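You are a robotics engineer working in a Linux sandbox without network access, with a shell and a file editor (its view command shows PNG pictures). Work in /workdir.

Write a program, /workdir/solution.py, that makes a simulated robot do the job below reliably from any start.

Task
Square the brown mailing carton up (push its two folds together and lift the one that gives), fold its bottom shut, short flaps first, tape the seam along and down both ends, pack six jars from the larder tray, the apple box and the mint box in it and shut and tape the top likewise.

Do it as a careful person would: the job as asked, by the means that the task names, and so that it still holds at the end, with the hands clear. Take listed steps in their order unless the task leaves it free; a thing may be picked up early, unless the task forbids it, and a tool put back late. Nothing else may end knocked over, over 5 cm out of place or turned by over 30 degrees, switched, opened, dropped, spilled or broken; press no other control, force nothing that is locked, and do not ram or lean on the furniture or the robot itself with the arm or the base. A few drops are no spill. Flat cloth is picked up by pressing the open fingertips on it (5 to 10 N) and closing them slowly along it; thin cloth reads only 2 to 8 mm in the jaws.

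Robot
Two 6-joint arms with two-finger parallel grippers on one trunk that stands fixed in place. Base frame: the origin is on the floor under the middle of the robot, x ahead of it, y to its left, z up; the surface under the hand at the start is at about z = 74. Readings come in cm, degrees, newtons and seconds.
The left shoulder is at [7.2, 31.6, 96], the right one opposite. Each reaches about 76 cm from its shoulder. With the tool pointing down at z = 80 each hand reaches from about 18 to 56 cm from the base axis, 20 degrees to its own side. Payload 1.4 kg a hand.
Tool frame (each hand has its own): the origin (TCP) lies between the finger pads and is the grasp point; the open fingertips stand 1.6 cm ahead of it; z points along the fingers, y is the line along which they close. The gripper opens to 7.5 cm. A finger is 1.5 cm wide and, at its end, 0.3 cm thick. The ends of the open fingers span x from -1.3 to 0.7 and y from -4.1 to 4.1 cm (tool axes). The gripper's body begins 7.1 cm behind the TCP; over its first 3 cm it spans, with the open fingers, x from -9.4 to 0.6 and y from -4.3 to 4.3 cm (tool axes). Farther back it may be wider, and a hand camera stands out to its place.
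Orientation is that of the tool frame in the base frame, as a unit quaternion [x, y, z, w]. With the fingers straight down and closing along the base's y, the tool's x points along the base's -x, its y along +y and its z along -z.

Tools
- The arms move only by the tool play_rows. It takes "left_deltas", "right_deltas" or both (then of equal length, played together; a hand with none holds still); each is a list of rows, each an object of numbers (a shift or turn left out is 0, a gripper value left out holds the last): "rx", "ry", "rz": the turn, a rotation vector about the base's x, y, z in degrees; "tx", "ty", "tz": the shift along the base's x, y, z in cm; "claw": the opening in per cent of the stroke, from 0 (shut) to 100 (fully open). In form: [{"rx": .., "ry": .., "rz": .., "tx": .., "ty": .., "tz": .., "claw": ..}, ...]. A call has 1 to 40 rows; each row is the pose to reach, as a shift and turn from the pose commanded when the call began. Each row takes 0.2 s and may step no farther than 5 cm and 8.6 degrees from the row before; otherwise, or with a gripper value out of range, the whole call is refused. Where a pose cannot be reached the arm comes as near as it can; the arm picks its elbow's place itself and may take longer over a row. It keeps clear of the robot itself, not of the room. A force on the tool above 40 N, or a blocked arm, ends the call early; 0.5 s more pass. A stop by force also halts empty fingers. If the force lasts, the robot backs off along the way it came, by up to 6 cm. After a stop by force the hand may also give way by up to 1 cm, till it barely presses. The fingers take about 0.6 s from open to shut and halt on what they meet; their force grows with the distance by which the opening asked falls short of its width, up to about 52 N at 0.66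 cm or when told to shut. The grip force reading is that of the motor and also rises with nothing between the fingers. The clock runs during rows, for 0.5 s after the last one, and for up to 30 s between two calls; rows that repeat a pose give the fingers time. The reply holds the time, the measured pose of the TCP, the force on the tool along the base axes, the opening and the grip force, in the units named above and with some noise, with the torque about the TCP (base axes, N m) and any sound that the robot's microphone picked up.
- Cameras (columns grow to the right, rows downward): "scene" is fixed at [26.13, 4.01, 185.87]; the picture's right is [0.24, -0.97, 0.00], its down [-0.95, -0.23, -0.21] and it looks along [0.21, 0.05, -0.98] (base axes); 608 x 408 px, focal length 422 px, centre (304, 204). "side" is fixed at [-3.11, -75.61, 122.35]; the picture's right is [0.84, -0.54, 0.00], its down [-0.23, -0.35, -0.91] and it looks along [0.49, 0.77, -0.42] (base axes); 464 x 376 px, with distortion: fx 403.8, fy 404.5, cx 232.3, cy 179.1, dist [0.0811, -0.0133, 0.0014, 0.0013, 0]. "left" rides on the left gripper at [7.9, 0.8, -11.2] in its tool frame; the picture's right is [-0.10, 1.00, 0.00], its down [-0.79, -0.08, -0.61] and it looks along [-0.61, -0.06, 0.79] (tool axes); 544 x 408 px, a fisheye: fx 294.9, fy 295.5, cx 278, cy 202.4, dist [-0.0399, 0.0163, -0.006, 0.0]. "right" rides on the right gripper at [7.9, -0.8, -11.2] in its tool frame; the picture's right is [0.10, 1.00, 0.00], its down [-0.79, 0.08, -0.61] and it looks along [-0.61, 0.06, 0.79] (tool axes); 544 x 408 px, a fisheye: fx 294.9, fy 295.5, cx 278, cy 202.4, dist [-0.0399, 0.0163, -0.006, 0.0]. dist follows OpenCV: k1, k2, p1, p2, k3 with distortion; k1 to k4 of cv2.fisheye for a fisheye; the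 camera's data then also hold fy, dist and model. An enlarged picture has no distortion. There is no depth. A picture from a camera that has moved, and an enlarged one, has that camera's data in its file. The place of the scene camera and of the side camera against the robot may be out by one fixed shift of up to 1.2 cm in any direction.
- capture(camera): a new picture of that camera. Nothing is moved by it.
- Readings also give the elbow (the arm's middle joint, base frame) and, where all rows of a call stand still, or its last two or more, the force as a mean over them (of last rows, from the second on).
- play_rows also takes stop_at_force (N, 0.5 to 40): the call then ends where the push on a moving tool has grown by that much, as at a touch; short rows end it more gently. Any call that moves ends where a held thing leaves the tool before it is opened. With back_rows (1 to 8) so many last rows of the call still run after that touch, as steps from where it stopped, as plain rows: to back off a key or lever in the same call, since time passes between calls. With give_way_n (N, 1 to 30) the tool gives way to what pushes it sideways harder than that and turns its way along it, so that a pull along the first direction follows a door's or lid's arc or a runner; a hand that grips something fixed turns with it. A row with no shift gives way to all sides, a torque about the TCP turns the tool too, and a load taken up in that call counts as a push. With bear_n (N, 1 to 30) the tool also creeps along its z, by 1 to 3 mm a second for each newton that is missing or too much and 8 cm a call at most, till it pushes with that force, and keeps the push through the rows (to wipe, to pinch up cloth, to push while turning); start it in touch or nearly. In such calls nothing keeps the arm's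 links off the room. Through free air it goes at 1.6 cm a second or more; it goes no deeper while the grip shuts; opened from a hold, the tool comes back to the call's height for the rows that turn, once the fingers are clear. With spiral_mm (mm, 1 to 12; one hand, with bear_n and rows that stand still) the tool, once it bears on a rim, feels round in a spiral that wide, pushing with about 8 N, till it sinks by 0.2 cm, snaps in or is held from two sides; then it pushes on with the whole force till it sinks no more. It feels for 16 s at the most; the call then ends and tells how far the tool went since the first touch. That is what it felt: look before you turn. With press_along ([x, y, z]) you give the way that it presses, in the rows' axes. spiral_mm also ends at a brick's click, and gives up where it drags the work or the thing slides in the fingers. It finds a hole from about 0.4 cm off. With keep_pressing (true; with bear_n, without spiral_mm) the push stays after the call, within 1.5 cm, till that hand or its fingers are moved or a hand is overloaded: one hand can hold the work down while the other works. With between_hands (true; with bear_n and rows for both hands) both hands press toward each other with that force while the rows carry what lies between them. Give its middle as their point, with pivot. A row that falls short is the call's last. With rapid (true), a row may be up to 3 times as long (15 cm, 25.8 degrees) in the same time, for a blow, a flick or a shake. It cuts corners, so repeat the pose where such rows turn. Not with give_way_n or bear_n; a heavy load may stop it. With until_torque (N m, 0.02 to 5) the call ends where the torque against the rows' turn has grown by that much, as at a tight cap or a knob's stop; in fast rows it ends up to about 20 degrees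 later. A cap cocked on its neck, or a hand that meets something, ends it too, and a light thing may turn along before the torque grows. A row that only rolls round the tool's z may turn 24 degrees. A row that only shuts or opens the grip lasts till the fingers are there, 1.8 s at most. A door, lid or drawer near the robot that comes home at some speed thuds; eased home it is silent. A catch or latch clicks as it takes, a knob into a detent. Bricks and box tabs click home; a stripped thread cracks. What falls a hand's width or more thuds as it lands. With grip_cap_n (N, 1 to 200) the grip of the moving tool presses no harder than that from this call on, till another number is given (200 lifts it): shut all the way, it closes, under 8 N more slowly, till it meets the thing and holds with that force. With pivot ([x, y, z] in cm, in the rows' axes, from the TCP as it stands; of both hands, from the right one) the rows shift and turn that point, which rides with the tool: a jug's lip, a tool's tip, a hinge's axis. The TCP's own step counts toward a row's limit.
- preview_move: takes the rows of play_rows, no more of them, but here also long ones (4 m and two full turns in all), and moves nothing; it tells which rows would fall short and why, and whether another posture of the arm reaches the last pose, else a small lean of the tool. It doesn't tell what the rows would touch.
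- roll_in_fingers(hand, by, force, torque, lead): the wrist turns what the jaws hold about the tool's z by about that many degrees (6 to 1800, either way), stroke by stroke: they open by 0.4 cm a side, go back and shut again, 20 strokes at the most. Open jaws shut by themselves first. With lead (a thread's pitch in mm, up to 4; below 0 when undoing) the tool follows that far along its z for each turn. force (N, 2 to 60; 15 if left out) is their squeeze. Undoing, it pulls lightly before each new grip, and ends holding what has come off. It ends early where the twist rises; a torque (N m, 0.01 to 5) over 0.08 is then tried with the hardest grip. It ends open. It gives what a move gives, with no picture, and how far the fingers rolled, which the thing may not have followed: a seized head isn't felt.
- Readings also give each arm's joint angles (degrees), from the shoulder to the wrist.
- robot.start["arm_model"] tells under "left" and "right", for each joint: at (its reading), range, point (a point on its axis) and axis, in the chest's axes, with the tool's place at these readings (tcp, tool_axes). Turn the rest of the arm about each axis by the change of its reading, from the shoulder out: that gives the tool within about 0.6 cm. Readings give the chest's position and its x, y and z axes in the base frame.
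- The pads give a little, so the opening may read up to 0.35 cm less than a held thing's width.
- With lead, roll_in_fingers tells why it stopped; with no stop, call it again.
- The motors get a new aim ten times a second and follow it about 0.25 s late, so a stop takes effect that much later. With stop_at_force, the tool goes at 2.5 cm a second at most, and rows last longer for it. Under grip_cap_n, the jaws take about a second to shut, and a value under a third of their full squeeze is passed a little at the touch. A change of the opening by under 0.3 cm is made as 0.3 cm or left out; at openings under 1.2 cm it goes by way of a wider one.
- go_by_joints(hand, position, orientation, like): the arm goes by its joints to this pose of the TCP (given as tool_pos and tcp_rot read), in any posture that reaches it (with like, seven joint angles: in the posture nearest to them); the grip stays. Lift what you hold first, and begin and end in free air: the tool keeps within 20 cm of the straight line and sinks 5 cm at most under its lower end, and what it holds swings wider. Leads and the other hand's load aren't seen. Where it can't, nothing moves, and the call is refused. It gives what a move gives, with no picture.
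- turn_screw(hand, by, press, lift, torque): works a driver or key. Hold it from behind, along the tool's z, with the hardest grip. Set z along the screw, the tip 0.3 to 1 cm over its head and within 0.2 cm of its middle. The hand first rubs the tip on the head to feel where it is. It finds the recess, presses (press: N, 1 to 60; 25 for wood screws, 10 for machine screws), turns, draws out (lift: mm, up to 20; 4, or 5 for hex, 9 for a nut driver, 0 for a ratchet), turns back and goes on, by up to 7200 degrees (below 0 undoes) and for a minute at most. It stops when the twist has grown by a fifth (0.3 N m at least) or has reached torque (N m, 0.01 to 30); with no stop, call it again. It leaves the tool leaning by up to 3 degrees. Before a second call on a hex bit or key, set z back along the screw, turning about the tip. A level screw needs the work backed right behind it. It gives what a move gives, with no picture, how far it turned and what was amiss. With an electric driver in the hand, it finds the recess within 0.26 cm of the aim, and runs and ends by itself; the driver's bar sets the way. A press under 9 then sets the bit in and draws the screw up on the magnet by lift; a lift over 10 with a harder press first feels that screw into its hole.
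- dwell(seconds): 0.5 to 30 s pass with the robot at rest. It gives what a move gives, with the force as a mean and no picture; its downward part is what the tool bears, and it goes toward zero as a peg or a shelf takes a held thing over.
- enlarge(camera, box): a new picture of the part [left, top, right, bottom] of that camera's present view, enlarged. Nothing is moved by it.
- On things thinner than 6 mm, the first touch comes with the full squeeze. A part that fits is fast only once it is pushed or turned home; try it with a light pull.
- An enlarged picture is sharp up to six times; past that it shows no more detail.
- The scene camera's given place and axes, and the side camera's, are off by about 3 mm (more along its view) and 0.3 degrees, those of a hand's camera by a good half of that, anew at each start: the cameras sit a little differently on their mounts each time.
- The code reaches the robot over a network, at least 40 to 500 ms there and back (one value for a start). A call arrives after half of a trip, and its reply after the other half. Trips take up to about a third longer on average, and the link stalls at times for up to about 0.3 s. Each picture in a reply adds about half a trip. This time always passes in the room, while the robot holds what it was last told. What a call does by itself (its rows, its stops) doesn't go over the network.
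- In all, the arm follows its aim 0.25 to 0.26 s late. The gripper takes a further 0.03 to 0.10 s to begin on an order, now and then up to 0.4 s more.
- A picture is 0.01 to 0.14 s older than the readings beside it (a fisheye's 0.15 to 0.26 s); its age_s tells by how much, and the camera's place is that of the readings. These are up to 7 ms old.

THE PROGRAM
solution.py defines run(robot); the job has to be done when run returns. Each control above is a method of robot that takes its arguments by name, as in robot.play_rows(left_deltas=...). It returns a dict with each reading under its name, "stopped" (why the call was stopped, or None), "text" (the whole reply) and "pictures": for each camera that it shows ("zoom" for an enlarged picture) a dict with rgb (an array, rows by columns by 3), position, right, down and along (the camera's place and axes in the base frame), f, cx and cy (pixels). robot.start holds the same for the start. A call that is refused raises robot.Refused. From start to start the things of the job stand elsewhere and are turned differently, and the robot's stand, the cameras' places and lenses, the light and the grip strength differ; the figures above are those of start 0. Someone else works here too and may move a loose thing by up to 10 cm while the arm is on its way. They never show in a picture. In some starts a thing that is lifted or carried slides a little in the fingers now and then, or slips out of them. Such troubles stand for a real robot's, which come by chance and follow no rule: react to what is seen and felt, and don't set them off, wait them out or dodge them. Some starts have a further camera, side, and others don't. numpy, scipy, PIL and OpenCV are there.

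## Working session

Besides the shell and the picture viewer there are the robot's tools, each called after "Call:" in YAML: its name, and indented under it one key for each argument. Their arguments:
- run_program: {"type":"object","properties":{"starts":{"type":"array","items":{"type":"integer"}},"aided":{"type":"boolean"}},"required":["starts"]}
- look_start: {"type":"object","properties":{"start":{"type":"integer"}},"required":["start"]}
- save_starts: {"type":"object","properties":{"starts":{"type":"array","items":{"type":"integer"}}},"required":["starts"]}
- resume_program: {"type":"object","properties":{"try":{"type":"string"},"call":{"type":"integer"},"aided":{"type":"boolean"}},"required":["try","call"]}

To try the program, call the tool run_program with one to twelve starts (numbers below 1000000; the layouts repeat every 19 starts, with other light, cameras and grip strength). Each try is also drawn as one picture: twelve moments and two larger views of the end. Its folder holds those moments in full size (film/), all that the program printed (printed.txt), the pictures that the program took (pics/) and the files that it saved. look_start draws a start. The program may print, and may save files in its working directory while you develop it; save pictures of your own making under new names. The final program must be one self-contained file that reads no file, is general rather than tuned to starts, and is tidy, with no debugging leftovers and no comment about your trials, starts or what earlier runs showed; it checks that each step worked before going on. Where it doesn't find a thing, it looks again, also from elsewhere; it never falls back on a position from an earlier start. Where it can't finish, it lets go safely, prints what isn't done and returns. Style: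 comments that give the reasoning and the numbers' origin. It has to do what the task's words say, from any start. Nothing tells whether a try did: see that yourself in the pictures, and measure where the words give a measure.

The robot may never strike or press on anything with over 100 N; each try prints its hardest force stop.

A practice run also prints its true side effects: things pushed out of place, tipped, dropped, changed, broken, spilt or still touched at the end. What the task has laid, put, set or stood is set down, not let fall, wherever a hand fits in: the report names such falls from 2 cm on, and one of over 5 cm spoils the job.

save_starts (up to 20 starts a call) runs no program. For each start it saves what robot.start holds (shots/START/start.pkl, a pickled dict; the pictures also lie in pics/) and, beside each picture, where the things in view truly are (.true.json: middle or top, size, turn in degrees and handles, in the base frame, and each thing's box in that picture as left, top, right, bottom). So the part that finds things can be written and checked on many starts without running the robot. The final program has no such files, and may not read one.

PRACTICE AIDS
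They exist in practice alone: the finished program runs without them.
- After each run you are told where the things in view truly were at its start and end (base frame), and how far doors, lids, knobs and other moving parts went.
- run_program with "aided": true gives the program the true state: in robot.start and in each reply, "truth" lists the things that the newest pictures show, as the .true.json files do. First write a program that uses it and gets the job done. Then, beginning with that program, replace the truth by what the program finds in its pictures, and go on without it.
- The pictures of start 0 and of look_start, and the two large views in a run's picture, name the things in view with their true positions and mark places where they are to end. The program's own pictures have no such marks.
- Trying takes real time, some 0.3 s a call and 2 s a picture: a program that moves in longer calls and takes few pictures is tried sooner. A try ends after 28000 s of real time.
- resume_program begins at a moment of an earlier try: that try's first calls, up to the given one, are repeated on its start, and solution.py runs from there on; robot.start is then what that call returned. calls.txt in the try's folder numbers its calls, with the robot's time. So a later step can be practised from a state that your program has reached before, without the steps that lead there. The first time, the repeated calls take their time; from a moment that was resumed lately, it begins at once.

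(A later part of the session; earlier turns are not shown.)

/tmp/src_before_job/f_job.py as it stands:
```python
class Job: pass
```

```bash
cd /workdir && sed -n 420,815p src/f_job.py
```

```text
    def return_gun(self):
        gun = self.things["gun"]
        if self.take("right", gun, [self.carry_grip]) is None:
            raise Failed("the tape gun is out of reach")
        self.put("right", self.gun_home)
        self.rig.travel("right", READY["right"])
        if self.refind(gun) > 3:
            raise Failed("the tape gun is not back in its place")

    # ---- squaring

    def hover_flat(self, poses, claws):
        """Brings the hands to poses in the flat carton's frame, following it if it is moved meanwhile."""
        for _ in range(4):
            for side in SIDES:
                self.rig.travel(side, self.flat @ poses[side], claws[side])
            before = self.flat
            self.see_flat()
            if before.gap(self.flat)[0] < 1.5 and before.gap(self.flat)[1] < 5:
                return
        raise Failed("the flat carton does not lie still")

    def slide(self):
        """Drags the flat carton under the fingertips to where there is room at both folds."""
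        rig = self.rig
        for arm in rig.arms.values():
            arm.contact = TIP
        for _ in range(4):
            distance, angle = self.flat.gap(self.lane)
            if distance < 1.3 and angle < 3.5:
                return
            self.hover_flat({s: drag(s, 3) for s in SIDES}, dict(left=0, right=0))
            rig.move(**{s: self.flat @ drag(s, 0.8) for s in SIDES}, step=1)
            rise = rig.feel({s: self.flat @ drag(s) for s in SIDES})
            start, goal = ({s: frame @ drag(s, rise.get(s, -0.5)) for s in SIDES} for frame in (self.flat, self.lane))
            # Pressed with 3 N, the carton and the joints' friction take some 4 N a hand to move.
            pull = {s: 4 * unit(goal[s].p - start[s].p) * min(1, start[s].gap(goal[s])[0] / 2) - 3 * EZ for s in SIDES}
            rig.move(**start, push=-3 * EZ, rows=2)
            rig.move(**goal, push=pull, step=1.2, turn=3)
            rig.move(**goal, push=-3 * EZ)
            rig.move(**{s: p.shifted(4 * EZ) for s, p in goal.items()}, push=0)
            self.flat = self.lane
            self.see_flat()
        if self.flat.gap(self.lane)[0] > 3:
            raise Failed("the flat carton cannot be slid clear")

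    def square(self):
        """Pushes the folds together and lifts the right one, whose short wall lies underneath and so can swing up."""
        rig, left, right = self.rig, self.rig.left, self.rig.right
        left.contact, right.contact = LEFT_STOP, RIGHT_LIFT
        rise = dict(left=0, right=0)

        def hands(angle, apart=0.0, up=0.0):
            return dict(left=self.flat @ left_stop(apart, rise["left"] + up), right=self.flat @ right_lift(angle, apart, rise["right"] + up))

        def press(angle, force, **how):
            poses = hands(angle)
            way = unit(poses["left"](LEFT_STOP) - poses["right"](RIGHT_LIFT))
            rig.move(**poses, push=dict(left=-force * way, right=force * way), rows=3, **how)
            return np.linalg.norm(left.at(LEFT_STOP) - right.at(RIGHT_LIFT))

        for force in (13, 18, 24):
            self.slide()
            left.contact, right.contact = LEFT_STOP, RIGHT_LIFT
            self.hover_flat(dict(left=left_stop(1.2, 3.5), right=right_lift(2, 1.2, 3.5)), dict(left=0, right=100))
            rig.move(**hands(2, 1.2, 0.6), step=1.5)
            touch = hands(2, 1.2)
            found = rig.feel(dict(left=touch["left"], right=touch["right"].shifted(-0.75 * EZ)))
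            rise.update(found)
            rig.move(**hands(2, 1.2), push=0)
            rig.move(**hands(2), step=0.4)
            span = press(2, 6, step=0.5, hold=1)
            press(10, 6, step=0.5)
            press(10, force, step=0.5, hold=1)
            press(16, force - 2, step=0.8)
            # At 28 degrees the folds are 1.1 cm nearer to each other; a carton that only tilts keeps its length.
            shrunk = span - press(28, force - 5, step=0.8)
            self.note("shrunk", rise, span, shrunk)
            if shrunk > 0.6:
                break
            press(2, 3, step=0.8)
            rig.move(**hands(2, 1.2), push=0)
            rig.move(**hands(2, 1.2, 3.5))
            rise.update(left=0, right=0)
            self.see_flat()
        else:
            raise Failed("the carton's folds do not give")
        for angle, force in ((38, 6), (50, 4), (70, 3), (90, 2)):
            press(angle, force, step=0.8)
        self.see_tube(90)

        # The creases spring back by some 43 degrees, so the walls are folded that far past square and held a while.
        def astride(angle, **how):
            return self.flat @ right_straddle(angle, **how).shifted(rise["right"] * EZ)

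        axes = self.flat.R
        rig.move(right=[astride(90, lean=29, drop=1.0), astride(92)], step=0.8, turn=4)
        rig.move(right=astride(92), push=axes @ vec(0, 2, -7), rows=3)
        rig.move(left=left.aim.shifted(axes @ vec(0, 3, 3)), push=0)
        rig.travel("left", READY["left"])
        rig.move(right=[astride(a) for a in np.arange(96, 133, 4)], push=axes @ vec(0, 1, -6), step=1)
        rig.call("dwell", seconds=8)
        rig.move(right=[astride(115)] + [astride(a).shifted(axes @ vec(0, -1, 1)) for a in (100, 85)], push=0, step=0.8)
        rig.move(right=right.aim.shifted(axes @ vec(-3, -4, 4)))
        self.things["carton"] = Carton(lying_pose(self.flat), ON_FLAPS)
        rig.travel("right", READY["right"])
        if abs(self.see_tube(92) - 90) > 12:
            raise Failed("the carton does not stay square")

    def stand(self, goal):
        """Takes the lying carton by the upper one of the flaps that face the robot and stands it up, these flaps on top."""
        rig, arm, height = self.rig, self.rig.left, self.carton.height
        arm.contact = TIP
        for _ in range(3):
            slant, _ = self.slant_for(self.carton.pose, goal, height)
            hold = flap_hold(height, slant, 18)
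            self.hover("left", hold.shifted(-5 * hold.R[:, 2]), 100)
            lying = self.carton.pose
            grip = lying @ hold
            rig.move(left=grip, step=1.5)
            rig.move(left=grip, claw=0, hold=4, grip_cap_n=20)
            if 0.1 < arm.gap < 1:
                break
            rig.move(left=grip, claw=100, hold=2)
            rig.move(left=grip.shifted(-5 * grip.R[:, 2]))
        else:
            raise Failed("cannot get hold of the carton's flap")
        rig.move(left=raising(lying, goal, height, slant), step=1.5, turn=5)
        end = goal @ flap_hold(height, slant, 0)
        rig.move(left=end, step=0.5, turn=3)
        rig.move(left=end, claw=50, hold=2, grip_cap_n=200)
        rig.move(left=end.shifted(-5 * end.R[:, 2]))
        self.carton.pose = goal
        rig.travel("left", READY["left"])
        self.see_carton()

    # ---- folding

    @property
    def carton(self):
        return self.things["carton"]

    def hover(self, side, pose, claw):
        """Brings a hand to a pose in the carton's frame, following the carton if it has shifted."""
        for _ in range(4):
            before = self.carton.pose
            self.rig.travel(side, before @ pose, claw)
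            self.see_carton()
            if before.gap(self.carton.pose)[0] < 1.5 and before.gap(self.carton.pose)[1] < 6:
                return
        raise Failed("the carton does not stand still")

    def fold_short(self, flap):
        """Folds a short flap past level, after which it rests at about 60 degrees."""
        rig, height, out = self.rig, self.carton.height, FACING[flap]
        rig.right.contact = vec(-2, 0, 0)
        for _ in range(3):
            begin = max(self.carton.angles[flap], 0)
            if begin > 45:
                return
            self.hover("right", short_fold(flap, height, begin).shifted(2.5 * EZ), 0)
            frame = self.carton.pose
            rig.move(right=frame @ short_fold(flap, height, begin).shifted(0.6 * EZ))
            rows = [(frame @ short_fold(flap, height, a), 0,
                     -frame.R @ (np.interp(a, [0, 30, 90], [1.5, 3.2, 4]) * EZ + np.interp(a, [0, 30, 90], [0.5, 0.9, 0]) * out))
                    for a in np.linspace(begin, 105, 19)]
            rig.play(dict(right=rows + rows[-1:] * 8), slides=True)
            back = [short_fold(flap, height, a) for a in (85, 65)] + [short_fold(flap, height, 60).shifted(4.5 * EZ)]
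            rig.move(right=[frame @ p for p in back], push=0, step=1.5)
            self.carton.angles[flap] = 60
            self.see_carton()
        if self.carton.angles[flap] <= 45:
            raise Failed("a short flap does not fold")

    def fork_rows(self, flap, angles):
        """The left hand's rows for a long flap. The jaws only follow changes of 0.3 cm or more."""
        rows, gap = [], STROKE * self.rig.left.claw / 100
        for angle in angles:
            pose, wanted = fork(flap, self.carton.height, angle)
            rows.append((self.carton.pose @ pose, claw_for(gap), -np.interp(angle, [10, 25, 50, 65], [6, 5.1, 5.1, 6]) * EZ))
            gap = wanted if abs(wanted - gap) > 0.33 else gap
        return rows + [(rows[-1][0], claw_for(gap), rows[-1][2])] * 2

    def start_long(self, flap):
        """Sets the left hand astride a long flap and folds it a little over half way."""
        rig, arm, height = self.rig, self.rig.left, self.carton.height
        wide, opening = fork(flap, height, 0, 4.5 - fork(flap, height, 0)[1])
        self.hover("left", wide.shifted(5.6 * EZ), claw_for(opening))
        rig.move(left=self.carton.pose @ wide.shifted(0.7 * EZ), step=1.2)
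        pose, opening = fork(flap, height, 0)
        outer = np.sign(FACING[flap] @ pose.R[:, 1])
        arm.contact = vec(0.5, 1.5 * outer, 0)
        rig.move(left=self.carton.pose @ pose, claw=claw_for(opening), push=-4 * EZ, rows=3, hold=1)
        arm.contact = vec(0.5, outer, 0.5)
        rig.play(dict(left=self.fork_rows(flap, np.linspace(0, 52, 12))), slides=True)
        self.carton.angles[flap] = 52

    def fold(self):
        """Shuts the four flaps, the short ones first, and leaves the left hand holding the long ones down."""
        rig, left, right, height = self.rig, self.rig.left, self.rig.right, self.carton.height
        for flap in (FAR, NEAR):
            self.fold_short(flap)

        # A long flap jams on a short one that is not level, so the right hand bars both till the first lies over them.
        right.contact = vec(-5, 0, -1.55)
        rig.move(right=self.carton.pose @ bar(height, 5.5), claw=0)
        rig.move(right=self.carton.pose @ bar(height, -0.5), push=-5 * EZ, step=0.8)
        self.carton.angles[:2] = 95, 95
        self.start_long(FIRST)
        self.see_carton()
        if self.carton.angles[FIRST] < 35:
            raise Failed("the first long flap does not fold")
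        rises = (-0.5, -0.5, 0.5, 3, 5.5, 6, 6, 6, 6, 6, 6)
        rig.play(dict(left=self.fork_rows(FIRST, (52, 55, 57, 58, 62, 68, 75, 82, 90)),
                      right=[(self.carton.pose @ bar(height, r), 0, -5 * EZ * (r < 0)) for r in rises]), slides=True)
        self.carton.angles[:3] = 90, 90, 90
        right.contact = TIP_EDGE
        rig.move(right=self.carton.pose @ Pose((-3, 0, height + 8), down(-90, 24)))
        self.see_carton()
        if self.carton.angles[FIRST] < 70:
            raise Failed("the first long flap does not shut")

        # Pinning that flap with 14 N also holds the carton against the push on the second.
        rig.move(right=self.carton.pose @ pin(height).shifted(1.5 * EZ), step=2)
        rig.move(right=self.carton.pose @ pin(height), push=-14 * EZ, step=0.5)
        rig.move(left=left.aim.shifted(self.carton.pose.R @ vec(1, 0, 2.5)), push=0, step=1)
        rig.move(left=left.aim.shifted(self.carton.pose.R @ vec(9, 0, 4)))
        self.start_long(SECOND)
        self.see_carton()
        rig.play(dict(left=self.fork_rows(SECOND, np.linspace(52, 90, 9))), slides=True)
        left.contact = TIP_EDGE
        rig.move(left=left.aim, push=-20 * EZ, rows=3)
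        rig.move(right=self.carton.pose @ pin(height).shifted(4 * EZ), push=0, step=1.2)
        self.carton.angles[SECOND] = 90
        right.contact = TIP

    # ---- taping

    def press_long(self):
        """Both long flaps, which rest over half shut, are pressed level by the left hand's two fingertips."""
        rig, height = self.rig, self.carton.height
        pose, gap = fork(SECOND, height, 90, 1.5)
        rig.left.contact = TIP_EDGE
        self.hover("left", pose.shifted(7.5 * EZ), claw_for(gap))
        rig.move(left=self.carton.pose @ pose, push=-7 * EZ, step=0.8)
        rig.move(left=rig.left.aim, push=-20 * EZ, rows=3)
        self.carton.angles = [90] * 4

    def fetch_gun(self):
        """Brings the gun to the carton's far end, hanging as it should."""
        for _ in range(4):
            if self.take("right", self.things["gun"], [TAPE_GRIP]) is None:
                raise Failed("the tape gun is out of reach")
            self.hover("right", gun_at(self.carton.height, *GUN_START) @ TAPE_GRIP, 0)
            if not self.slid("right"):
                return
            self.put("right", self.parking)
        raise Failed("the tape gun keeps sliding in the fingers")

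    def tape(self):
        """With the left hand on the shut flaps: lays strips of tape till one is whole."""
        rig = self.rig
        for attempt in range(3):
            if attempt:
                self.press_long()
            self.fetch_gun()
            if min(self.carton.angles) < 80:
                raise Failed("the flaps are not shut")
            strip = Strip(rig, self.carton)
            whole = strip.begin()
            if whole:
                # The tape now holds the flaps; the left hand makes way and holds the carton by its corner.
                corner, _ = self.corner_hold(self.carton.pose, self.carton.height)
                rig.move(left=rig.left.aim.shifted(2.5 * EZ), push=0, step=1)
                rig.move(left=corner.shifted(2 * EZ), claw=0)
                rig.move(left=corner, step=0.7)
                rig.move(left=corner, push=-15 * EZ, rows=3)
                whole = strip.end()
            strip.let_up()
            rig.move(left=rig.left.aim.shifted(2.5 * EZ), push=0, step=1)
            rig.move(left=rig.left.aim.shifted(4 * EZ - 3 * rig.left.aim.R[:, 2]), step=1.5)
            rig.travel("left", READY["left"])
            strip.leave()
            rig.right.contact = rig.left.contact = TIP
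            self.put("right", self.parking)
            self.see_carton()
            self.note("strip", whole, strip.harder)
            if whole and min(self.carton.angles) > 80:
                return
        raise Failed("the tape does not hold the flaps")

    # ---- turning over

    def lay_down(self):
        """A fingertip on each end wall, to one side of the carton's weight: lifted, it swings onto its side by itself."""
        rig = self.rig
        for side in SIDES:
            rig.arms[side].contact = PINCH_TIPS[side]
            self.hover(side, beside_pinch(side, Pose(PINCH)), 0)

        def hands(*axes, apart=0.0):
            return {s: [pinch(s, axis, apart) for axis in axes] for s in SIDES}

        def squeeze(axis):
            return {s: -7 * hand_sign(s) * axis.R[:, 0] for s in SIDES}

        first = self.carton.pose @ Pose(PINCH)
        rig.move(**hands(first, apart=1.5))
        rig.move(**hands(first), step=0.6)
        rig.move(**hands(first), push=squeeze(first), rows=4, hold=1)
        rig.move(**hands(first.shifted((PINCH_CLEAR - PINCH[2]) * EZ)), step=1)
        # If it hangs short of level, the flaps' edge lands first: the hands go forward as they sink, so that it need not slide.
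        high, *sinking, last = (self.spot @ Pose((0, y, z)) for y, z in ((3, PINCH_CLEAR), (3, 15.5), (-1, 12.8), (0, PINCH_LYING - 0.2)))
        rig.move(**hands(high), push=squeeze(high), step=1.2, turn=3, hold=3)
        rig.move(**hands(*sinking, last), step=0.8)
        rig.move(**hands(last, apart=0.3), push=0, rows=3)
        rig.move(**hands(last, apart=2))
        rig.move(**{s: beside_pinch(s, last) for s in SIDES})
        self.things["carton"] = Carton(laid_down(self.spot), ON_BOTTOM)
        for side in SIDES:
            rig.arms[side].contact = TIP
            rig.travel(side, READY[side])
        self.see_carton()

    # ---- packing

    def bring_nearer(self, side, thing, final):
        """A far thing can only be reached with the hand leaning: it is set down nearer, where the final grips reach it."""
        round_ = thing.name not in BOXES
        grips = [top_grip(yaw, -lean) for lean in range(0, 71, 10) for yaw in range(0, 360, 15 if round_ else 90)]
        grip = self.take(side, thing, grips)
        if grip is None:
            raise Failed("the %s is out of reach" % thing.name)

        def margins(pose):
            tray = self.things["tray"]
            on_tray = np.min(tray.half[:2] - np.abs(tray.pose.inv()(pose.p)[:2])) - 2.5
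            yield on_tray if round_ else self.support(pose.p) - 4
            yield from self.reach(side, thing, grip, pose)
            yield from self.margins(Work([], [placed(pose, thing.balls)], []), ("bench", "tray") if round_ else ("bench",))
            yield best(final, lambda g: self.reach(side, thing, g, pose))[1]

        x, y, _ = thing.pose.p
        pose, margin = best(places(np.arange(24, x, 2), np.arange(y - 24, y + 25, 2), range(0, 360, 30), thing.pose), margins, 1.5)
        self.note("nearer", pose.p, margin)
        self.put(side, pose)

    def pack_one(self, side, choice, slot):
        rig, arm, jar = self.rig, self.rig.arms[side], choice[0].name not in BOXES
        grips = [top_grip(yaw, slot.lean) for yaw in (sorted(range(-180, 180, 15), key=abs) if jar else (0, 180))]
        for _ in range(3):
            choice = sorted(choice, key=lambda t: t.pose.p[0])
            thing, margin = best(choice, lambda t: [best(grips, lambda g: self.reach(side, t, g), 1.0)[1]], 0.8)
            grip = self.take(side, thing, grips) if margin > 0.4 else None
            if grip:
                break
            self.bring_nearer(side, choice[0], grips)
        else:
            raise Failed("the %s is out of reach" % thing.name)
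        tall = JAR_HEIGHT if jar else BOX[2]
        hold = slot_pose(slot, tall) @ top_grip(0, slot.lean)
        self.see_carton()
        # The way in: half way to the middle and 1.5 cm over the flaps' edges, tilted if the arm needs it; then over its place.
        over = self.carton.pose @ hold.shifted(vec(-slot.x / 2, -slot.y / 2, ON_BOTTOM + HINGE_TO_EDGE + 1.5 - FLOOR))
        entry = eased(side, over, over(0, 0, tall))
        rig.travel(side, entry)
        self.slid(side)
        # Should it land on a rim, it is tried a little to the middle, to the empty end, and to either side.
        for shift in ((0, 0), -0.6 * unit((slot.x, slot.y)), (-0.7, 0), (-0.3, 0.7), (-0.3, -0.7), (0.6, 0)):
            frame = self.carton.pose
            way_down = frame @ hold.shifted(vec(slot.dx + shift[0], slot.dy + shift[1], 0))
            above = way_down.shifted(7.8 * EZ)
            above = eased(side, above, above(0, 0, tall), 3)
            rig.move(**{side: above}, step=2, turn=5, hold=1)
            if arm.adrift:
                arm.catch_up()
            if self.lower(side, way_down):
                break
            self.note("blocked", frame.inv()(arm.at.p) - hold.p)
            rig.move(**{side: arm.aim.shifted(1.5 * EZ)})
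            self.see_carton()
        else:
            raise Failed("the %s does not go into the carton" % thing.name)
        hold = frame @ hold
        rig.move(**{side: Pose((*hold.p[:2], arm.aim.p[2]), hold.R)}, step=0.7)
        self.let_go(side, hold @ grip.inv(), 0.5)
        rig.move(**{side: [above, entry]}, step=2.5)
        del self.things[thing.name]

    def pack(self):
        for slot in SLOTS[:6]:
            self.pack_one("left", [t for name, t in self.things.items() if name.startswith("jar")], slot)
        self.rig.travel("left", READY["left"])
        for name, slot in zip(BOXES, SLOTS[6:]):
            self.pack_one("right", [self.things[name]], slot)
```

```bash
cd /workdir && cat src/dev.py; cat exp/all.py; cat dryall.py
```

```text
# ---- dev helpers
FLUSH=1
import pickle, os, time, sys, io
np.set_printoptions(precision=2, suppress=True, linewidth=200)
NCALL = [0]; LAST = {}
import builtins
def print(*a, **k):
    if os.environ.get('DRY') or os.path.exists('/workdir/off.py') and os.getcwd()=='/workdir' and 'OFFLINE' in globals(): return builtins.print(*a, **k)
    with open('log.txt','a') as f: builtins.print(*a, file=f)
    if str(a[0]).startswith(('FAILED','DONE','Not done')): builtins.print(*a)
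_call = Rig.call
def _counted(self, name, **a):
    r = _call(self, name, **a)
    NCALL[0] += 1
    if r.get('stopped'): print('  [%d] %s STOPPED: %s' % (NCALL[0], name, r['stopped'][:90]))
    if name == 'play_rows':
        for l in r['text'].split('\n'):
            if l.split(':')[0].split('_')[0] not in ('left','right','time','chest position','chest axes') and l.strip() and 'joints allow' not in l and not l.startswith('stop'): print('  [%d] |' % NCALL[0], l[:300])
    if 'truth' in r:
        Rig.truth = r['truth']
        for x in Rig.truth: LAST[x['name']] = x
    if 'time' in r: Rig.time = r['time']
    with open('states.pkl', 'ab') as f: pickle.dump((NCALL[0], _plain(self.arms), Rig.truth), f)
    return r
Rig.call = _counted
Rig.truth = []; Rig.time = 0
_play = Rig.play
def _checked(self, tracks, **o):
    for s, tr in tracks.items():
        rooms = [self.arms[s].room(p, f) for p, c, f in tr]
        if min(rooms) < 0.5:
            k = int(np.argmin(rooms)); print('  [%d] LIMIT %s room %.1f at row %d/%d' % (NCALL[0] + 1, s, rooms[k], k, len(tr)), tr[k][0].p, self.arms[s].joints_for(tr[k][0], tr[k][2]).round(0))
    return _play(self, tracks, **o)
Rig.play = _checked
def show(rig, tag, sides=SIDES):
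    for s in sides:
        a = rig.arms[s]
        print('[%d] %s %s aim' % (NCALL[0], tag, s[0]), a.aim.p.round(1), 'err', a.at.p - a.aim.p, rotvec(a.at.R @ a.aim.R.T).round(1), 'F', a.force.round(0), 'gap', a.gap, 'q', a.q.round(0).astype(int))
def truth(name, t=None):
    return [x for x in (t or Rig.truth) if x['name'] == name]
def tshow(tag=''):
    o = []
    for x in Rig.truth:
        n = x['name'].replace('brown mailing carton', 'C')
        if 'now' in x: o.append('%s=%.0f' % (n[2:].replace(' flap','').replace(' bottom','B').replace(' top','T').replace(' wall','W'), x['now']))
        elif n in ('C', 'red tape gun'): o.append('%s %s yaw %.0f tilt %s' % (n, x['centre'], x['yaw'], x.get('tilt')))
    print('[%d] T %s:' % (NCALL[0], tag), '; '.join(sorted(o)))
def save(name, v):
    cv2.imwrite(name + '.png', cv2.cvtColor(v.rgb if isinstance(v, View) else v, cv2.COLOR_RGB2BGR))
NSNAP = [0]
def snap(rig, p, half=22, cams=('scene', 'side'), tag=''):
    for cam in cams:
        if cam in SIDES: z = rig.look(cam)
        elif cam == 'scene': z = rig.close_up(np.array(p, float), half)
        else:
            v = getattr(rig, 'sideview', None)
            if v is None: continue
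            c = v.pixel(p); h = half * v.f[0] / np.linalg.norm(v.pose.p - p)
            H, W = v.rgb.shape[:2]
            hw, hh = min(h * W / H, W / 2), min(h, H / 2)
            c = np.clip(c, [hw, hh], [W - hw, H - hh])
            z = rig.zoom(cam, [c[0] - hw, c[1] - hh, c[0] + hw, c[1] + hh])
        save('s%02d_%s_%s' % (NSNAP[0], tag, cam), z); NSNAP[0] += 1
    tshow(tag)
def _plain(o):
    if isinstance(o, (Pose, View, Arm, ArmModel, Rig, Job)) or type(o).__module__ == Pose.__module__ and hasattr(o, '__dict__') and not isinstance(o, type):
        return ('__obj__', type(o).__name__, {k: _plain(v) for k, v in o.__dict__.items() if k not in ('robot', 'left', 'right') or not isinstance(o, Rig)})
    if isinstance(o, dict): return {k: _plain(v) for k, v in o.items()}
    if isinstance(o, list): return [_plain(v) for v in o]
    if isinstance(o, tuple): return tuple(_plain(v) for v in o)
    return o
def _live(o):
    if isinstance(o, tuple) and len(o) == 3 and isinstance(o[0], str) and o[0] == '__obj__':
        c = globals()[o[1]]; x = c.__new__(c); x.__dict__.update({k: _live(v) for k, v in o[2].items()}); return x
    if isinstance(o, dict): return {k: _live(v) for k, v in o.items()}
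    if isinstance(o, list): return [_live(v) for v in o]
    if isinstance(o, tuple): return tuple(_live(v) for v in o)
    return o
def checkpoint(job, name):
    job.rig.call('dwell', seconds=0.5)
    job.truth_ = Rig.truth
    pickle.dump((NCALL[0], _plain(job)), open('ck_%s.pkl' % name, 'wb'))
    print('CHECKPOINT', name, 'call', NCALL[0], 'time', Rig.time)
def begin(robot, run=None, name=None, at=None):
    if run is None:
        job = Job(robot)
        if 'side' in robot.start['pictures']: job.rig.sideview = View(robot.start['pictures']['side'])
        return job
    NCALL[0], o = pickle.load(open('/workdir/runs/%s/ck_%s.pkl' % (run, name), 'rb'))
    job = _live(o); rig = job.rig
    rig.robot = robot; rig.left, rig.right = rig.arms['left'], rig.arms['right']
    for a in rig.arms.values():
        a.__dict__.setdefault('adrift',True); a.__dict__.setdefault('held',np.zeros((0,4)))
        if not hasattr(a,'push'): a.load, a.contact, a.push, a.lag = (np.zeros(3), 0.0), TIP, np.zeros(3), np.zeros(6)
    if not hasattr(rig,'obstacles'): rig.obstacles={"bench": Block(Pose((50, 0, TABLE - 20)), (200, 300, 40)),"stand": Block(Pose((0, 0, 80)), (32, 86, 8))}
    Rig.truth = getattr(job, 'truth_', None) or robot.start.get('truth', [])
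    if at:
        with open('/workdir/runs/%s/states.pkl' % at[0], 'rb') as f:
            while NCALL[0] != at[1] or f.tell() == 0: NCALL[0], arms, Rig.truth = pickle.load(f)
        rig.arms = _live(arms); rig.left, rig.right = rig.arms['left'], rig.arms['right']
    for x in Rig.truth: LAST[x['name']] = x
    return job
def jacobian(side, q):
    T0 = arm_frames(side, q)[-1]; J = np.zeros((6, 6))
    for k in range(6):
        d = np.zeros(6); d[k] = 0.01; T = arm_frames(side, q + d)[-1]
        J[:, k] = np.r_[(T.p - T0.p) / 100, np.radians(rotvec(T.R @ T0.R.T))] / math.radians(0.01)
    return J

def tframe():
    t = truth('brown mailing carton inside')[0]
    return place(t['top'][0], t['top'][1], t['yaw'] + 90) @ Pose((4.2, -7.5, 0))
def theta():
    w = [x['now'] if 'back' not in x['name'] else 180 - x['now'] for x in Rig.truth if 'wall' in x['name']]
    return round(w[0], 1) if w else None
def tbox(T=None):
    """true frame of the carton: origin at the middle of the front wall's inner face; x to the top flaps, y to the left fold"""
    P = tparts(T)
    if '' not in P:
        for n, s in (('front bottom flap', 1), ('front top flap', -1)):
            if n in P: return place(*P[n]['pivot'][:2], wrap(heading(P[n]['axis']) + 90, 180)) @ Pose((4.8 * s, 0, 0))
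        for n, s in (('back bottom flap', 1), ('back top flap', -1)):
            if n in P and P[n]['pivot'][2] < 76: return place(*P[n]['pivot'][:2], wrap(heading(P[n]['axis']) + 90, 180)) @ Pose((4.8 * s, 15.1, 0))
    t = P.get('') or LAST['brown mailing carton']
    return place(t['centre'][0], t['centre'][1], t['yaw'] + 90)
def tgun():
    t = LAST.get('red tape gun') or dict(centre=[53.1,-31.4,76.9], yaw=15.0)
    return place(t['centre'][0], t['centre'][1], t['yaw'], t['centre'][2]) @ Pose((-2.33, -1.62, 0))
def wrench(arm):
    """outside force and torque (about TCP, base axes) from the motors' lag"""
    return np.linalg.solve(jacobian(arm.side, arm.q).T, -arm.lag / ArmModel.SOFT)
def tall(*words):
    for x in Rig.truth:
        if any(w in x['name'] for w in words): print('   ', {k: v for k, v in x.items() if k != 'box'})
def tstand():
    """true frame of the standing carton: on the table, x = long axis toward near-left"""
    t = truth('brown mailing carton')[0]; h = 135 + wrap(t['yaw'] - 135, 180)
    return place(*t['centre'][:2], h) @ Pose((0, -7.68 if t['centre'][2] > 83 else 7.68, 0))
def flaps(which='bottom'):
    return ' '.join('%s=%.0f' % (x['name'].split()[3][0].upper(), x['now']) for x in sorted(Rig.truth, key=lambda x: x['name']) if which + ' flap' in x['name'])
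def arm_balls(side, pose, gap):
    return np.vstack([placed(pose, hand_shape(round(gap,1))), arm_shape(side, pose)])
def apart(a, b):
    return np.min(np.linalg.norm(a[:, None, :3] - b[None, :, :3], axis=-1) - a[:, None, 3] - b[None, :, 3])
def flap_block(S, out, half, z, a):
    side = np.cross(EZ, out); F = Pose(half * out + z * EZ, np.column_stack([out, side, EZ])).turned(side, -a)
    return Block(S @ F @ Pose((0.17, 0, 3.75)), (0.35, 14.4 if half > 10 else 22, 7.5))
_play2 = Rig.play
def _apart(self, tracks, **o):
    n = len(next(iter(tracks.values()))); worst = (99, 0)
    for k in range(n):
        e = {s: tracks[s][k][:2] if s in tracks else (a.aim, a.claw) for s, a in self.arms.items()}
        worst = min(worst, (apart(*[arm_balls(s, p, c * .075) for s, (p, c) in e.items()]), k))
    if worst[0] < 0.3: print('  [%d] LIMIT arms apart %.1f at row %d/%d' % (NCALL[0] + 1, *worst, n))
    return _play2(self, tracks, **o)
if os.environ.get('DRY'): Rig.play = _apart

# ---- whole-job helpers
DRY=bool(os.environ.get('DRY')); AIDED=[True]; NSEE=[0]
def _note(self,*w): print('[%d] %.0fs'%(NCALL[0],Rig.time),*[x.round(2) if isinstance(x,np.ndarray) else round(x,2) if isinstance(x,float) else x for x in w])
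Bench.note=_note
C_='brown mailing carton'
def tparts(T=None): return {x['name'][len(C_)+1:]:x for x in (Rig.truth if T is None else T) if x['name'].startswith(C_)}
def tcarton(c,T=None,off=np.zeros(3)):
    """true pose (fitted to the truth's centres and hinges), flap angles (None where unknown) and misfit of a carton"""
    T=tparts(T); up=c.height==ON_BOTTOM; which,other=('top','bottom') if up else ('bottom','top')
    names=['left','right']+(['front','back'] if up else ['back','front'])
    ang=[T[n+' '+which+' flap']['now'] if n+' '+which+' flap' in T else None for n in names]
    th=[x['now'] if 'back' not in k else 180-x['now'] for k,x in T.items() if 'wall' in k]; th=[x['now'] if 'left' not in k else 180-x['now'] for k,x in T.items() if 'wall' in k]
    skew=(90-th[0]) if th else 0.0; pts=[]; dirs=[]
    for k,n in enumerate(names):
        b=FACING[k]*(HALF_LONG if k<2 else HALF_WIDE)+(k>=2)*HALF_WIDE*math.sin(math.radians(skew))*(-EX if n=='back' else EX)*1.0
        for key,f,z in ((n+' '+which+' flap','pivot',c.height-.4*(k<2)),(n+' '+other+' flap','pivot',c.height-DEEP+.4*(k<2)),(n+' wall' if n!='front' else '','centre',c.height-DEEP/2)):
            if key in T:
                pts.append((b+z*EZ,np.array(T[key][f])+off))
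                if k>=2 and f=='pivot': dirs.append(heading(T[key]['axis']))
    if '' in T: dirs.append(T['']['yaw'] if abs(c.pose.R[2,2])>.5 else T['']['yaw'])
    if not pts: return None,ang,skew,0
    A,B=map(np.array,zip(*pts)); h0=heading(c.pose.R[:,0])
    def res(v):
        P=c.pose.shifted(vec(v[0],v[1],0)).turned(EZ,v[2]); return np.r_[(P(A)-B).ravel(),[wrap(h0+v[2]-d,180)/5 for d in dirs[:1] if abs(wrap(h0-d,180))<40],v[2]*.001]
    r=optimize.least_squares(res,np.zeros(3)); v=r.x
    return c.pose.shifted(vec(v[0],v[1],0)).turned(EZ,v[2]),ang,skew,float(np.abs(r.fun).max())
def logsee(job,kind,middle,guess):
    rig=job.rig; v=rig.close_up(middle,24); NSEE[0]+=1
    cv2.imwrite('see%03d_%s.png'%(NCALL[0],kind),v.rgb[...,::-1])
    pickle.dump(dict(view=_plain({k:x for k,x in v.__dict__.items() if k!='rgb'}),kind=kind,guess=_plain(guess),truth=Rig.truth,off=job.off,arms=_plain(rig.arms),things=_plain(job.things)),open('see%03d_%s.pkl'%(NCALL[0],kind),'wb'))
def _see_flat(self):
    if not DRY:
        logsee(self,'flat',self.flat.p,self.flat); g=self.flat; self.flat=(tbox()@Pose((0,-7.55,0))).shifted(self.off); d=g.inv()@self.flat
        self.note('flat moved',d.p[:2],heading(d.R[:,0]),'at',self.flat.p[:2],heading(self.flat.R[:,0]))
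    self.things['carton']=flat_block(self.flat)
def _see_tube(self,angle):
    if not DRY:
        logsee(self,'tube',self.flat(0,7,7),(self.flat,angle)); g=self.flat; self.flat=(tbox()@Pose((0,-7.55,0))).shifted(self.off); d=g.inv()@self.flat; angle=theta() or angle
        self.note('tube moved',d.p[:2],heading(d.R[:,0]),'theta',angle)
    self.things['carton']=Carton(lying_pose(self.flat).shifted(-WIDE*math.cos(math.radians(angle))*self.flat.R[:,1]),ON_FLAPS); return angle
def _see_carton(self):
    c=self.carton
    if DRY: return
    logsee(self,'carton',c.pose(0,0,c.height),c); P,ang,skew,bad=tcarton(c,None,self.off)
    if P is not None: d=c.pose.R.T@(P.p-c.pose.p); dh=heading(P.R[:,0])-heading(c.pose.R[:,0]); c.pose=P
    c.angles=[a if b is None else b for a,b in zip(c.angles,ang)]
    self.note('carton moved',*((d.round(1),round(dh,1)) if P is not None else ('?',)),'at',c.pose.p[:2].round(1),round(heading(c.pose.R[:,0])),'flaps',[None if a is None else round(a) for a in ang],'skew %.0f fit %.1f'%(skew,bad),'F',self.rig.left.force.round(0),self.rig.right.force.round(0))
if not hasattr(Job,'see_flat'): Job.see_flat,Job.see_tube,Job.see_carton=_see_flat,_see_tube,_see_carton
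_refind=Bench.refind; _search=Bench.search
def tthing(job,thing):
    n={'gun':'red tape gun'}.get(thing.name,'jar' if thing.name.startswith('jar') else thing.name); o=[]
    for t in truth(n):
        P=place(*t['centre'][:2],t['yaw'],t['centre'][2]).shifted(job.off)
        o.append(P@Pose((-2.33,-1.62,0)) if thing.name=='gun' else P.shifted(t['size'][2]/2*EZ))
    return min(o,key=lambda P:P.gap(thing.pose)[0],default=None)
def _search2(self,thing,view,half):
    r=_search(self,thing,view,half); P=tthing(self,thing) if AIDED[0] else None
    cv2.imwrite('find%03d.png'%NCALL[0],view.rgb[...,::-1])
    pickle.dump(dict(view=_plain({k:x for k,x in view.__dict__.items() if k!='rgb'}),thing=_plain(thing),true=_plain(P),things=_plain(self.things)),open('find%03d.pkl'%NCALL[0],'wb'))
    self.note('search',thing.name,view.model or 'scene','NONE' if r is None else ('moved',(r.p-thing.pose.p)[:2].round(2)),'' if r is None or P is None else ('err',(r.p-P.p).round(2),round(wrap(heading(r.R[:,0])-heading(P.R[:,0]),180),1)))
    return r
Bench.search=_search2
Job.stand1=lambda s:s.stand(s.standing)
Job.turn_over=lambda s:(s.lay_down(),s.stand(s.upright))
STAGES=['survey','plan','clear_gun','square','stand1','fold','tape','turn_over','pack','fold','tape','return_gun']
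def stages(robot,first=0,last=99,run=None,fix=lambda job:0):
    AIDED[0]='truth' in robot.start
    job=begin(robot,run,str(first-1)) if run else begin(robot)
    fix(job)
    for k in range(first,min(last+1,len(STAGES))):
        print('=====',k,STAGES[k],'call',NCALL[0],'t %.0f'%Rig.time); t0=time.process_time()
        try: getattr(job,STAGES[k])()
        except Failed as e:
            print('FAILED',STAGES[k],e)
            if not DRY: snap(job.rig,vec(42,-4,82),half=30)
            return job
        if k==0 and not DRY:
            job.off=np.zeros(3)
            if AIDED[0]: job.off=job.flat.p-(tbox(robot.start['truth']+list(LAST.values()))@Pose((0,-7.55,0))).p
            print('corner',job.corner,'off',job.off,{n:(t.pose.p[:2].round(1).tolist(),round(heading(t.pose.R[:,0]))) for n,t in job.things.items() if isinstance(t,Thing)})
        if k in (1,2): print(*['%s (%.1f %.1f %.0f)'%(n,*p.p[:2],heading(p.R[:,0])) for n in ('flat','lane','standing','spot','upright','parking') for p in [getattr(job,n,None)] if p],'cpu %.0f'%(time.process_time()-t0))
        if not DRY: checkpoint(job,str(k))
    print('DONE up to',STAGES[k]); return job
def find_ck(robot):
    """the newest checkpoint that this resumed start comes from"""
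    import glob, re
    t=robot.start['time']; out=[]
    for f in glob.glob('/workdir/runs/*/printed.txt')+glob.glob('/workdir/runs/*/log.txt'):
        for m in re.finditer(r'CHECKPOINT (\d+) call (\d+) time ([\d.]+)',open(f).read()):
            run=f.split('/')[-2]
            if abs(float(m[3])-t)<3:
                A=pickle.load(open('/workdir/runs/%s/ck_%s.pkl'%(run,m[1]),'rb'))[1][2]['rig'][2]['arms']
                out.append((round(abs(float(m[3])-t)+sum(np.linalg.norm(A[s][2]['read'][2]['p']-robot.start[s+'_tool_pos']) for s in SIDES),2),-int(run[:3]),run,int(m[1])))
    print('RESUME',min(out)); return min(out)[2:]
def resume(robot,last=99,fix=lambda job:0):
    if robot.start['time']<1: return stages(robot,0,last)
    run,k=find_ck(robot); return stages(robot,k+1,last,run,fix)

_pack_one=Job.pack_one
def _pack2(self,side,choice,slot):
    _pack_one(self,side,choice,slot)
    if DRY or not AIDED[0]: return
    self.rig.close_up(self.carton.pose(0,0,8),16); P=tcarton(self.carton,None,self.off)[0] or self.carton.pose
    o=[(np.linalg.norm(P.inv()(t['centre']+self.off)[:2]-slot[:2]),P.inv()(t['centre']+self.off),t) for t in Rig.truth if t['name'] in ('jar',*BOXES)]
    if o: d,p,t=min(o,key=lambda e:e[0]); self.note('   true place off',p[:2]-slot[:2],'z',p[2],'tilt',t.get('tilt'),'yaw',round(wrap(t['yaw']-heading(P.R[:,0])-slot[2],180)) if t['name']!='jar' else '')
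Job.pack_one=_pack2

def _slid(self,side):
    if DRY: return False
    thing,grip=self.in_hand[side]; arm=self.rig.arms[side]; v=self.rig.look(side); want=arm.at@grip.inv()
    mid=want(2.33,1.62,0) if thing.name=='gun' else want(0,0,-3.3 if thing.name not in BOXES else -3.6)
    n={'gun':'red tape gun'}.get(thing.name,'jar' if thing.name.startswith('jar') else thing.name)
    t=min(truth(n),key=lambda t:np.linalg.norm(t['centre']+self.off-mid),default=None)
    d=np.full(3,np.nan) if t is None else arm.at.R.T@(t['centre']+self.off-mid)
    cv2.imwrite('held%03d.png'%NCALL[0],v.rgb[...,::-1])
    pickle.dump(dict(view=_plain({k:x for k,x in v.__dict__.items() if k!='rgb'}),thing=_plain(thing),grip=_plain(grip),arm=_plain(arm),true=t,d=d),open('held%03d.pkl'%NCALL[0],'wb'))
    self.note('held',thing.name,'off in tool',d.round(1),'tilt',t and t.get('tilt'),'gap',arm.gap)
    return np.linalg.norm(d)>1.6
if not hasattr(Bench,'slid'): Bench.slid=_slid
def fix(job):
    if not hasattr(job,'spot'): job.spot=place(42,-6,115); job.upright=place(38,-2,126)
def run(robot):
    resume(robot,99,fix)
"""kinematic dry run of the whole job on layout N: python3 dryall.py N [v]"""
import runpy, pickle, os, sys, json, numpy as np, glob, io, contextlib
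from scipy.spatial.transform import Rotation
os.environ['DRY']='1'; os.makedirs('/tmp/dry', exist_ok=True)
G = runpy.run_path('/workdir/solution.py'); G = G['run'].__globals__; globals().update({k:v for k,v in G.items() if not k.startswith('__')})
N=int(sys.argv[1]); V=len(sys.argv)>2
LAY={0:(19,36.5),1:(29,21.5),2:(24,26.5),3:(24,26.5),4:(29,21.5),5:(29,41.5),6:(24,21.5),7:(19,26.5),11:(19,26.5),8:(14,26.5),9:(34,31.5),10:(19,31.5),18:(19,31.5),12:(19,36.5),16:(19,36.5),13:(24,36.5),14:(24,41.5),15:(24,41.5),17:(24,31.5)}
S = pickle.load(open(f'/workdir/shots/{N}/start.pkl', 'rb')); S.pop('truth',None)
D={}; JARS=set()
for f in glob.glob(f'/workdir/shots/{N}/pics/*.true.json'):
    for t in json.load(open(f))['things']:
        if t['name']=='jar': JARS.add(tuple(t['centre']))
        else: D[t['name']]=t
SNAP=[0]
_go=Strip.go
def go(s,*st,**k): SNAP[0]=int(st[-1][2]==42); return _go(s,*st,**k)
Strip.go=go; Strip.miss=lambda s:np.zeros(3)
class Mock:
    class Refused(Exception): pass
    start = S; width=0.35
    def __init__(s): s.t = 0; s.claw=dict(left=100,right=100); s.w=dict(left=0,right=0); s.told={k:Pose(S[k+'_tool_pos'],Rotation.from_quat(S[k+'_tcp_rot']).as_matrix()) for k in SIDES}
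    def reply(s):
        r = dict(stopped=None, text='heard: rip'+' snap'*SNAP[0], time=s.t, pictures={})
        for k in SIDES:
            p = s.told[k]; q = solve_arm(k, p)[0]
            r.update({k+'_joint angles': np.insert(q, 2, 0), k+'_tool_pos': p.p, k+'_tcp_rot': Rotation.from_matrix(p.R).as_quat(), k+'_ft_force': [0,0,7], k+'_moment': [0,0,0], k+'_finger_gap': max(s.claw[k]*.075,s.w[k]), k+'_finger_force': 0})
        return r
    def play_rows(s, **a):
        for k in SIDES:
            rows = a.get(k+'_deltas')
            if not rows: continue
            p0 = last = s.told[k]; assert len(rows) <= 40
            for r in rows:
                p = Pose(p0.p + [r['tx'], r['ty'], r['tz']], from_rotvec([r['rx'], r['ry'], r['rz']]) @ p0.R)
                d, an = last.gap(p); assert d <= 5 and an <= 8.6, (d, an); assert 0<=r['claw']<=100; last = p
            s.told[k] = last; s.claw[k] = r['claw']; n = len(rows)
            if r['claw']>0: s.w[k]=0
            elif 'grip_cap_n' in a: s.w[k]=.35 if a['grip_cap_n']==20 else s.width
        s.t += 0.2*n + 0.7
        return s.reply()
    def dwell(s, seconds): s.t += seconds; return s.reply()
m = Mock()
def survey(self):
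    self.rig.move(**PARK, step=4.5, turn=8.2); e,ty=LAY[N]; self.corner=vec(e,ty-92); T=self.things
    T['card']=Block(Pose((e+57,0,TABLE)),(10,200,70)); c=D['brown mailing carton']
    self.flat=place(*c['centre'][:2],c['yaw']+90)@Pose((0,-7.55,0)); T['carton']=flat_block(self.flat)
    T['gun']=Thing('gun',place(e+26+N%3-1,ty-60+N%4-1.5,(N*7)%30-11,TABLE+GUN_Z),GUN_BALLS,3.7,vec(4,1.5,0),2.2)
    for k,p in enumerate(sorted(JARS)): T['jar %d'%k]=Thing('jar %d'%k,Pose((*p[:2],81)),JAR_BALLS,1.5,vec(0,0,-3.3),5)
    T['tray']=Block(Pose((e+25.5,ty,TABLE+.7)),(25.8,18.4,1.4))
    for n in BOXES: T[n]=Thing(n,place(*D[n]['centre'][:2],D[n]['yaw'],81.2),BOX_BALLS,.5,vec(0,0,-3.6),3.4)
Bench.survey=survey; Bench.refind=lambda *a:0
_j=Thing.jaws
CUR=['']
def jaws(s,g): m.width=_j(s,g); CUR[0]=s.name; return m.width
Thing.jaws=jaws
_p=G['_play']; import traceback
def play(self,tracks,**o):
    fr=[f for f in traceback.extract_stack() if 'solution' in f.filename and f.name not in ('move','<lambda>')]; where='%s:%d'%(fr[-1].name,fr[-1].lineno)+(' <%s:%d'%(fr[-2].name,fr[-2].lineno) if len(fr)>1 else '')
    n=len(next(iter(tracks.values()))); worst={}
    for k in range(n):
        B={s:a.shape(*tracks[s][k][:2]) if s in tracks else a.shape() for s,a in self.arms.items()}
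        for s in tracks:
            c={name:t.distance(B[s]) for name,t in self.obstacles.items()}; c['arm']=Balls(B['left']).distance(B['right']); c['room']=self.arms[s].room(tracks[s][k][0],tracks[s][k][2])/2
            for name,v in c.items(): worst[s[0],name]=min(worst.get((s[0],name),99),v)
    free=fr[-1].name in ('travel','pack_one') or 'pack_one' in where and fr[-1].name=='let_go'
    bad={k:round(float(v),1) for k,v in worst.items() if v<(0.0 if free or k[1] not in ('carton','bench') else -2.5) and not (fr[-1].name in ('take','let_go') and k[1]==CUR[0])}
    if fr[-1].name in ('take','lower','let_go') and CUR[0]=='gun': bad.pop(('r','bench'),0)
    if bad: print('  LIMIT [%d]'%G['NCALL'][0],where,bad)
    return _p(self,tracks,**o)
Rig.play=play; Rig.call=lambda self,name,**a:(G['NCALL'].__setitem__(0,G['NCALL'][0]+1),G['_call'](self,name,**a))[1]
os.chdir('/tmp/dry'); buf = io.StringIO()
try:
    with contextlib.redirect_stdout(buf): G['run'](m)
finally:
    L = [l for l in buf.getvalue().split('\n') if l and (V or any(w in l for w in ('LIMIT','FAILED','margins','park','nearer')))]
    print('LAYOUT',N,LAY[N],'time %.0f calls %d'%(m.t,G['NCALL'][0])); print('\n'.join(L[:200 if V else 30]))
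```

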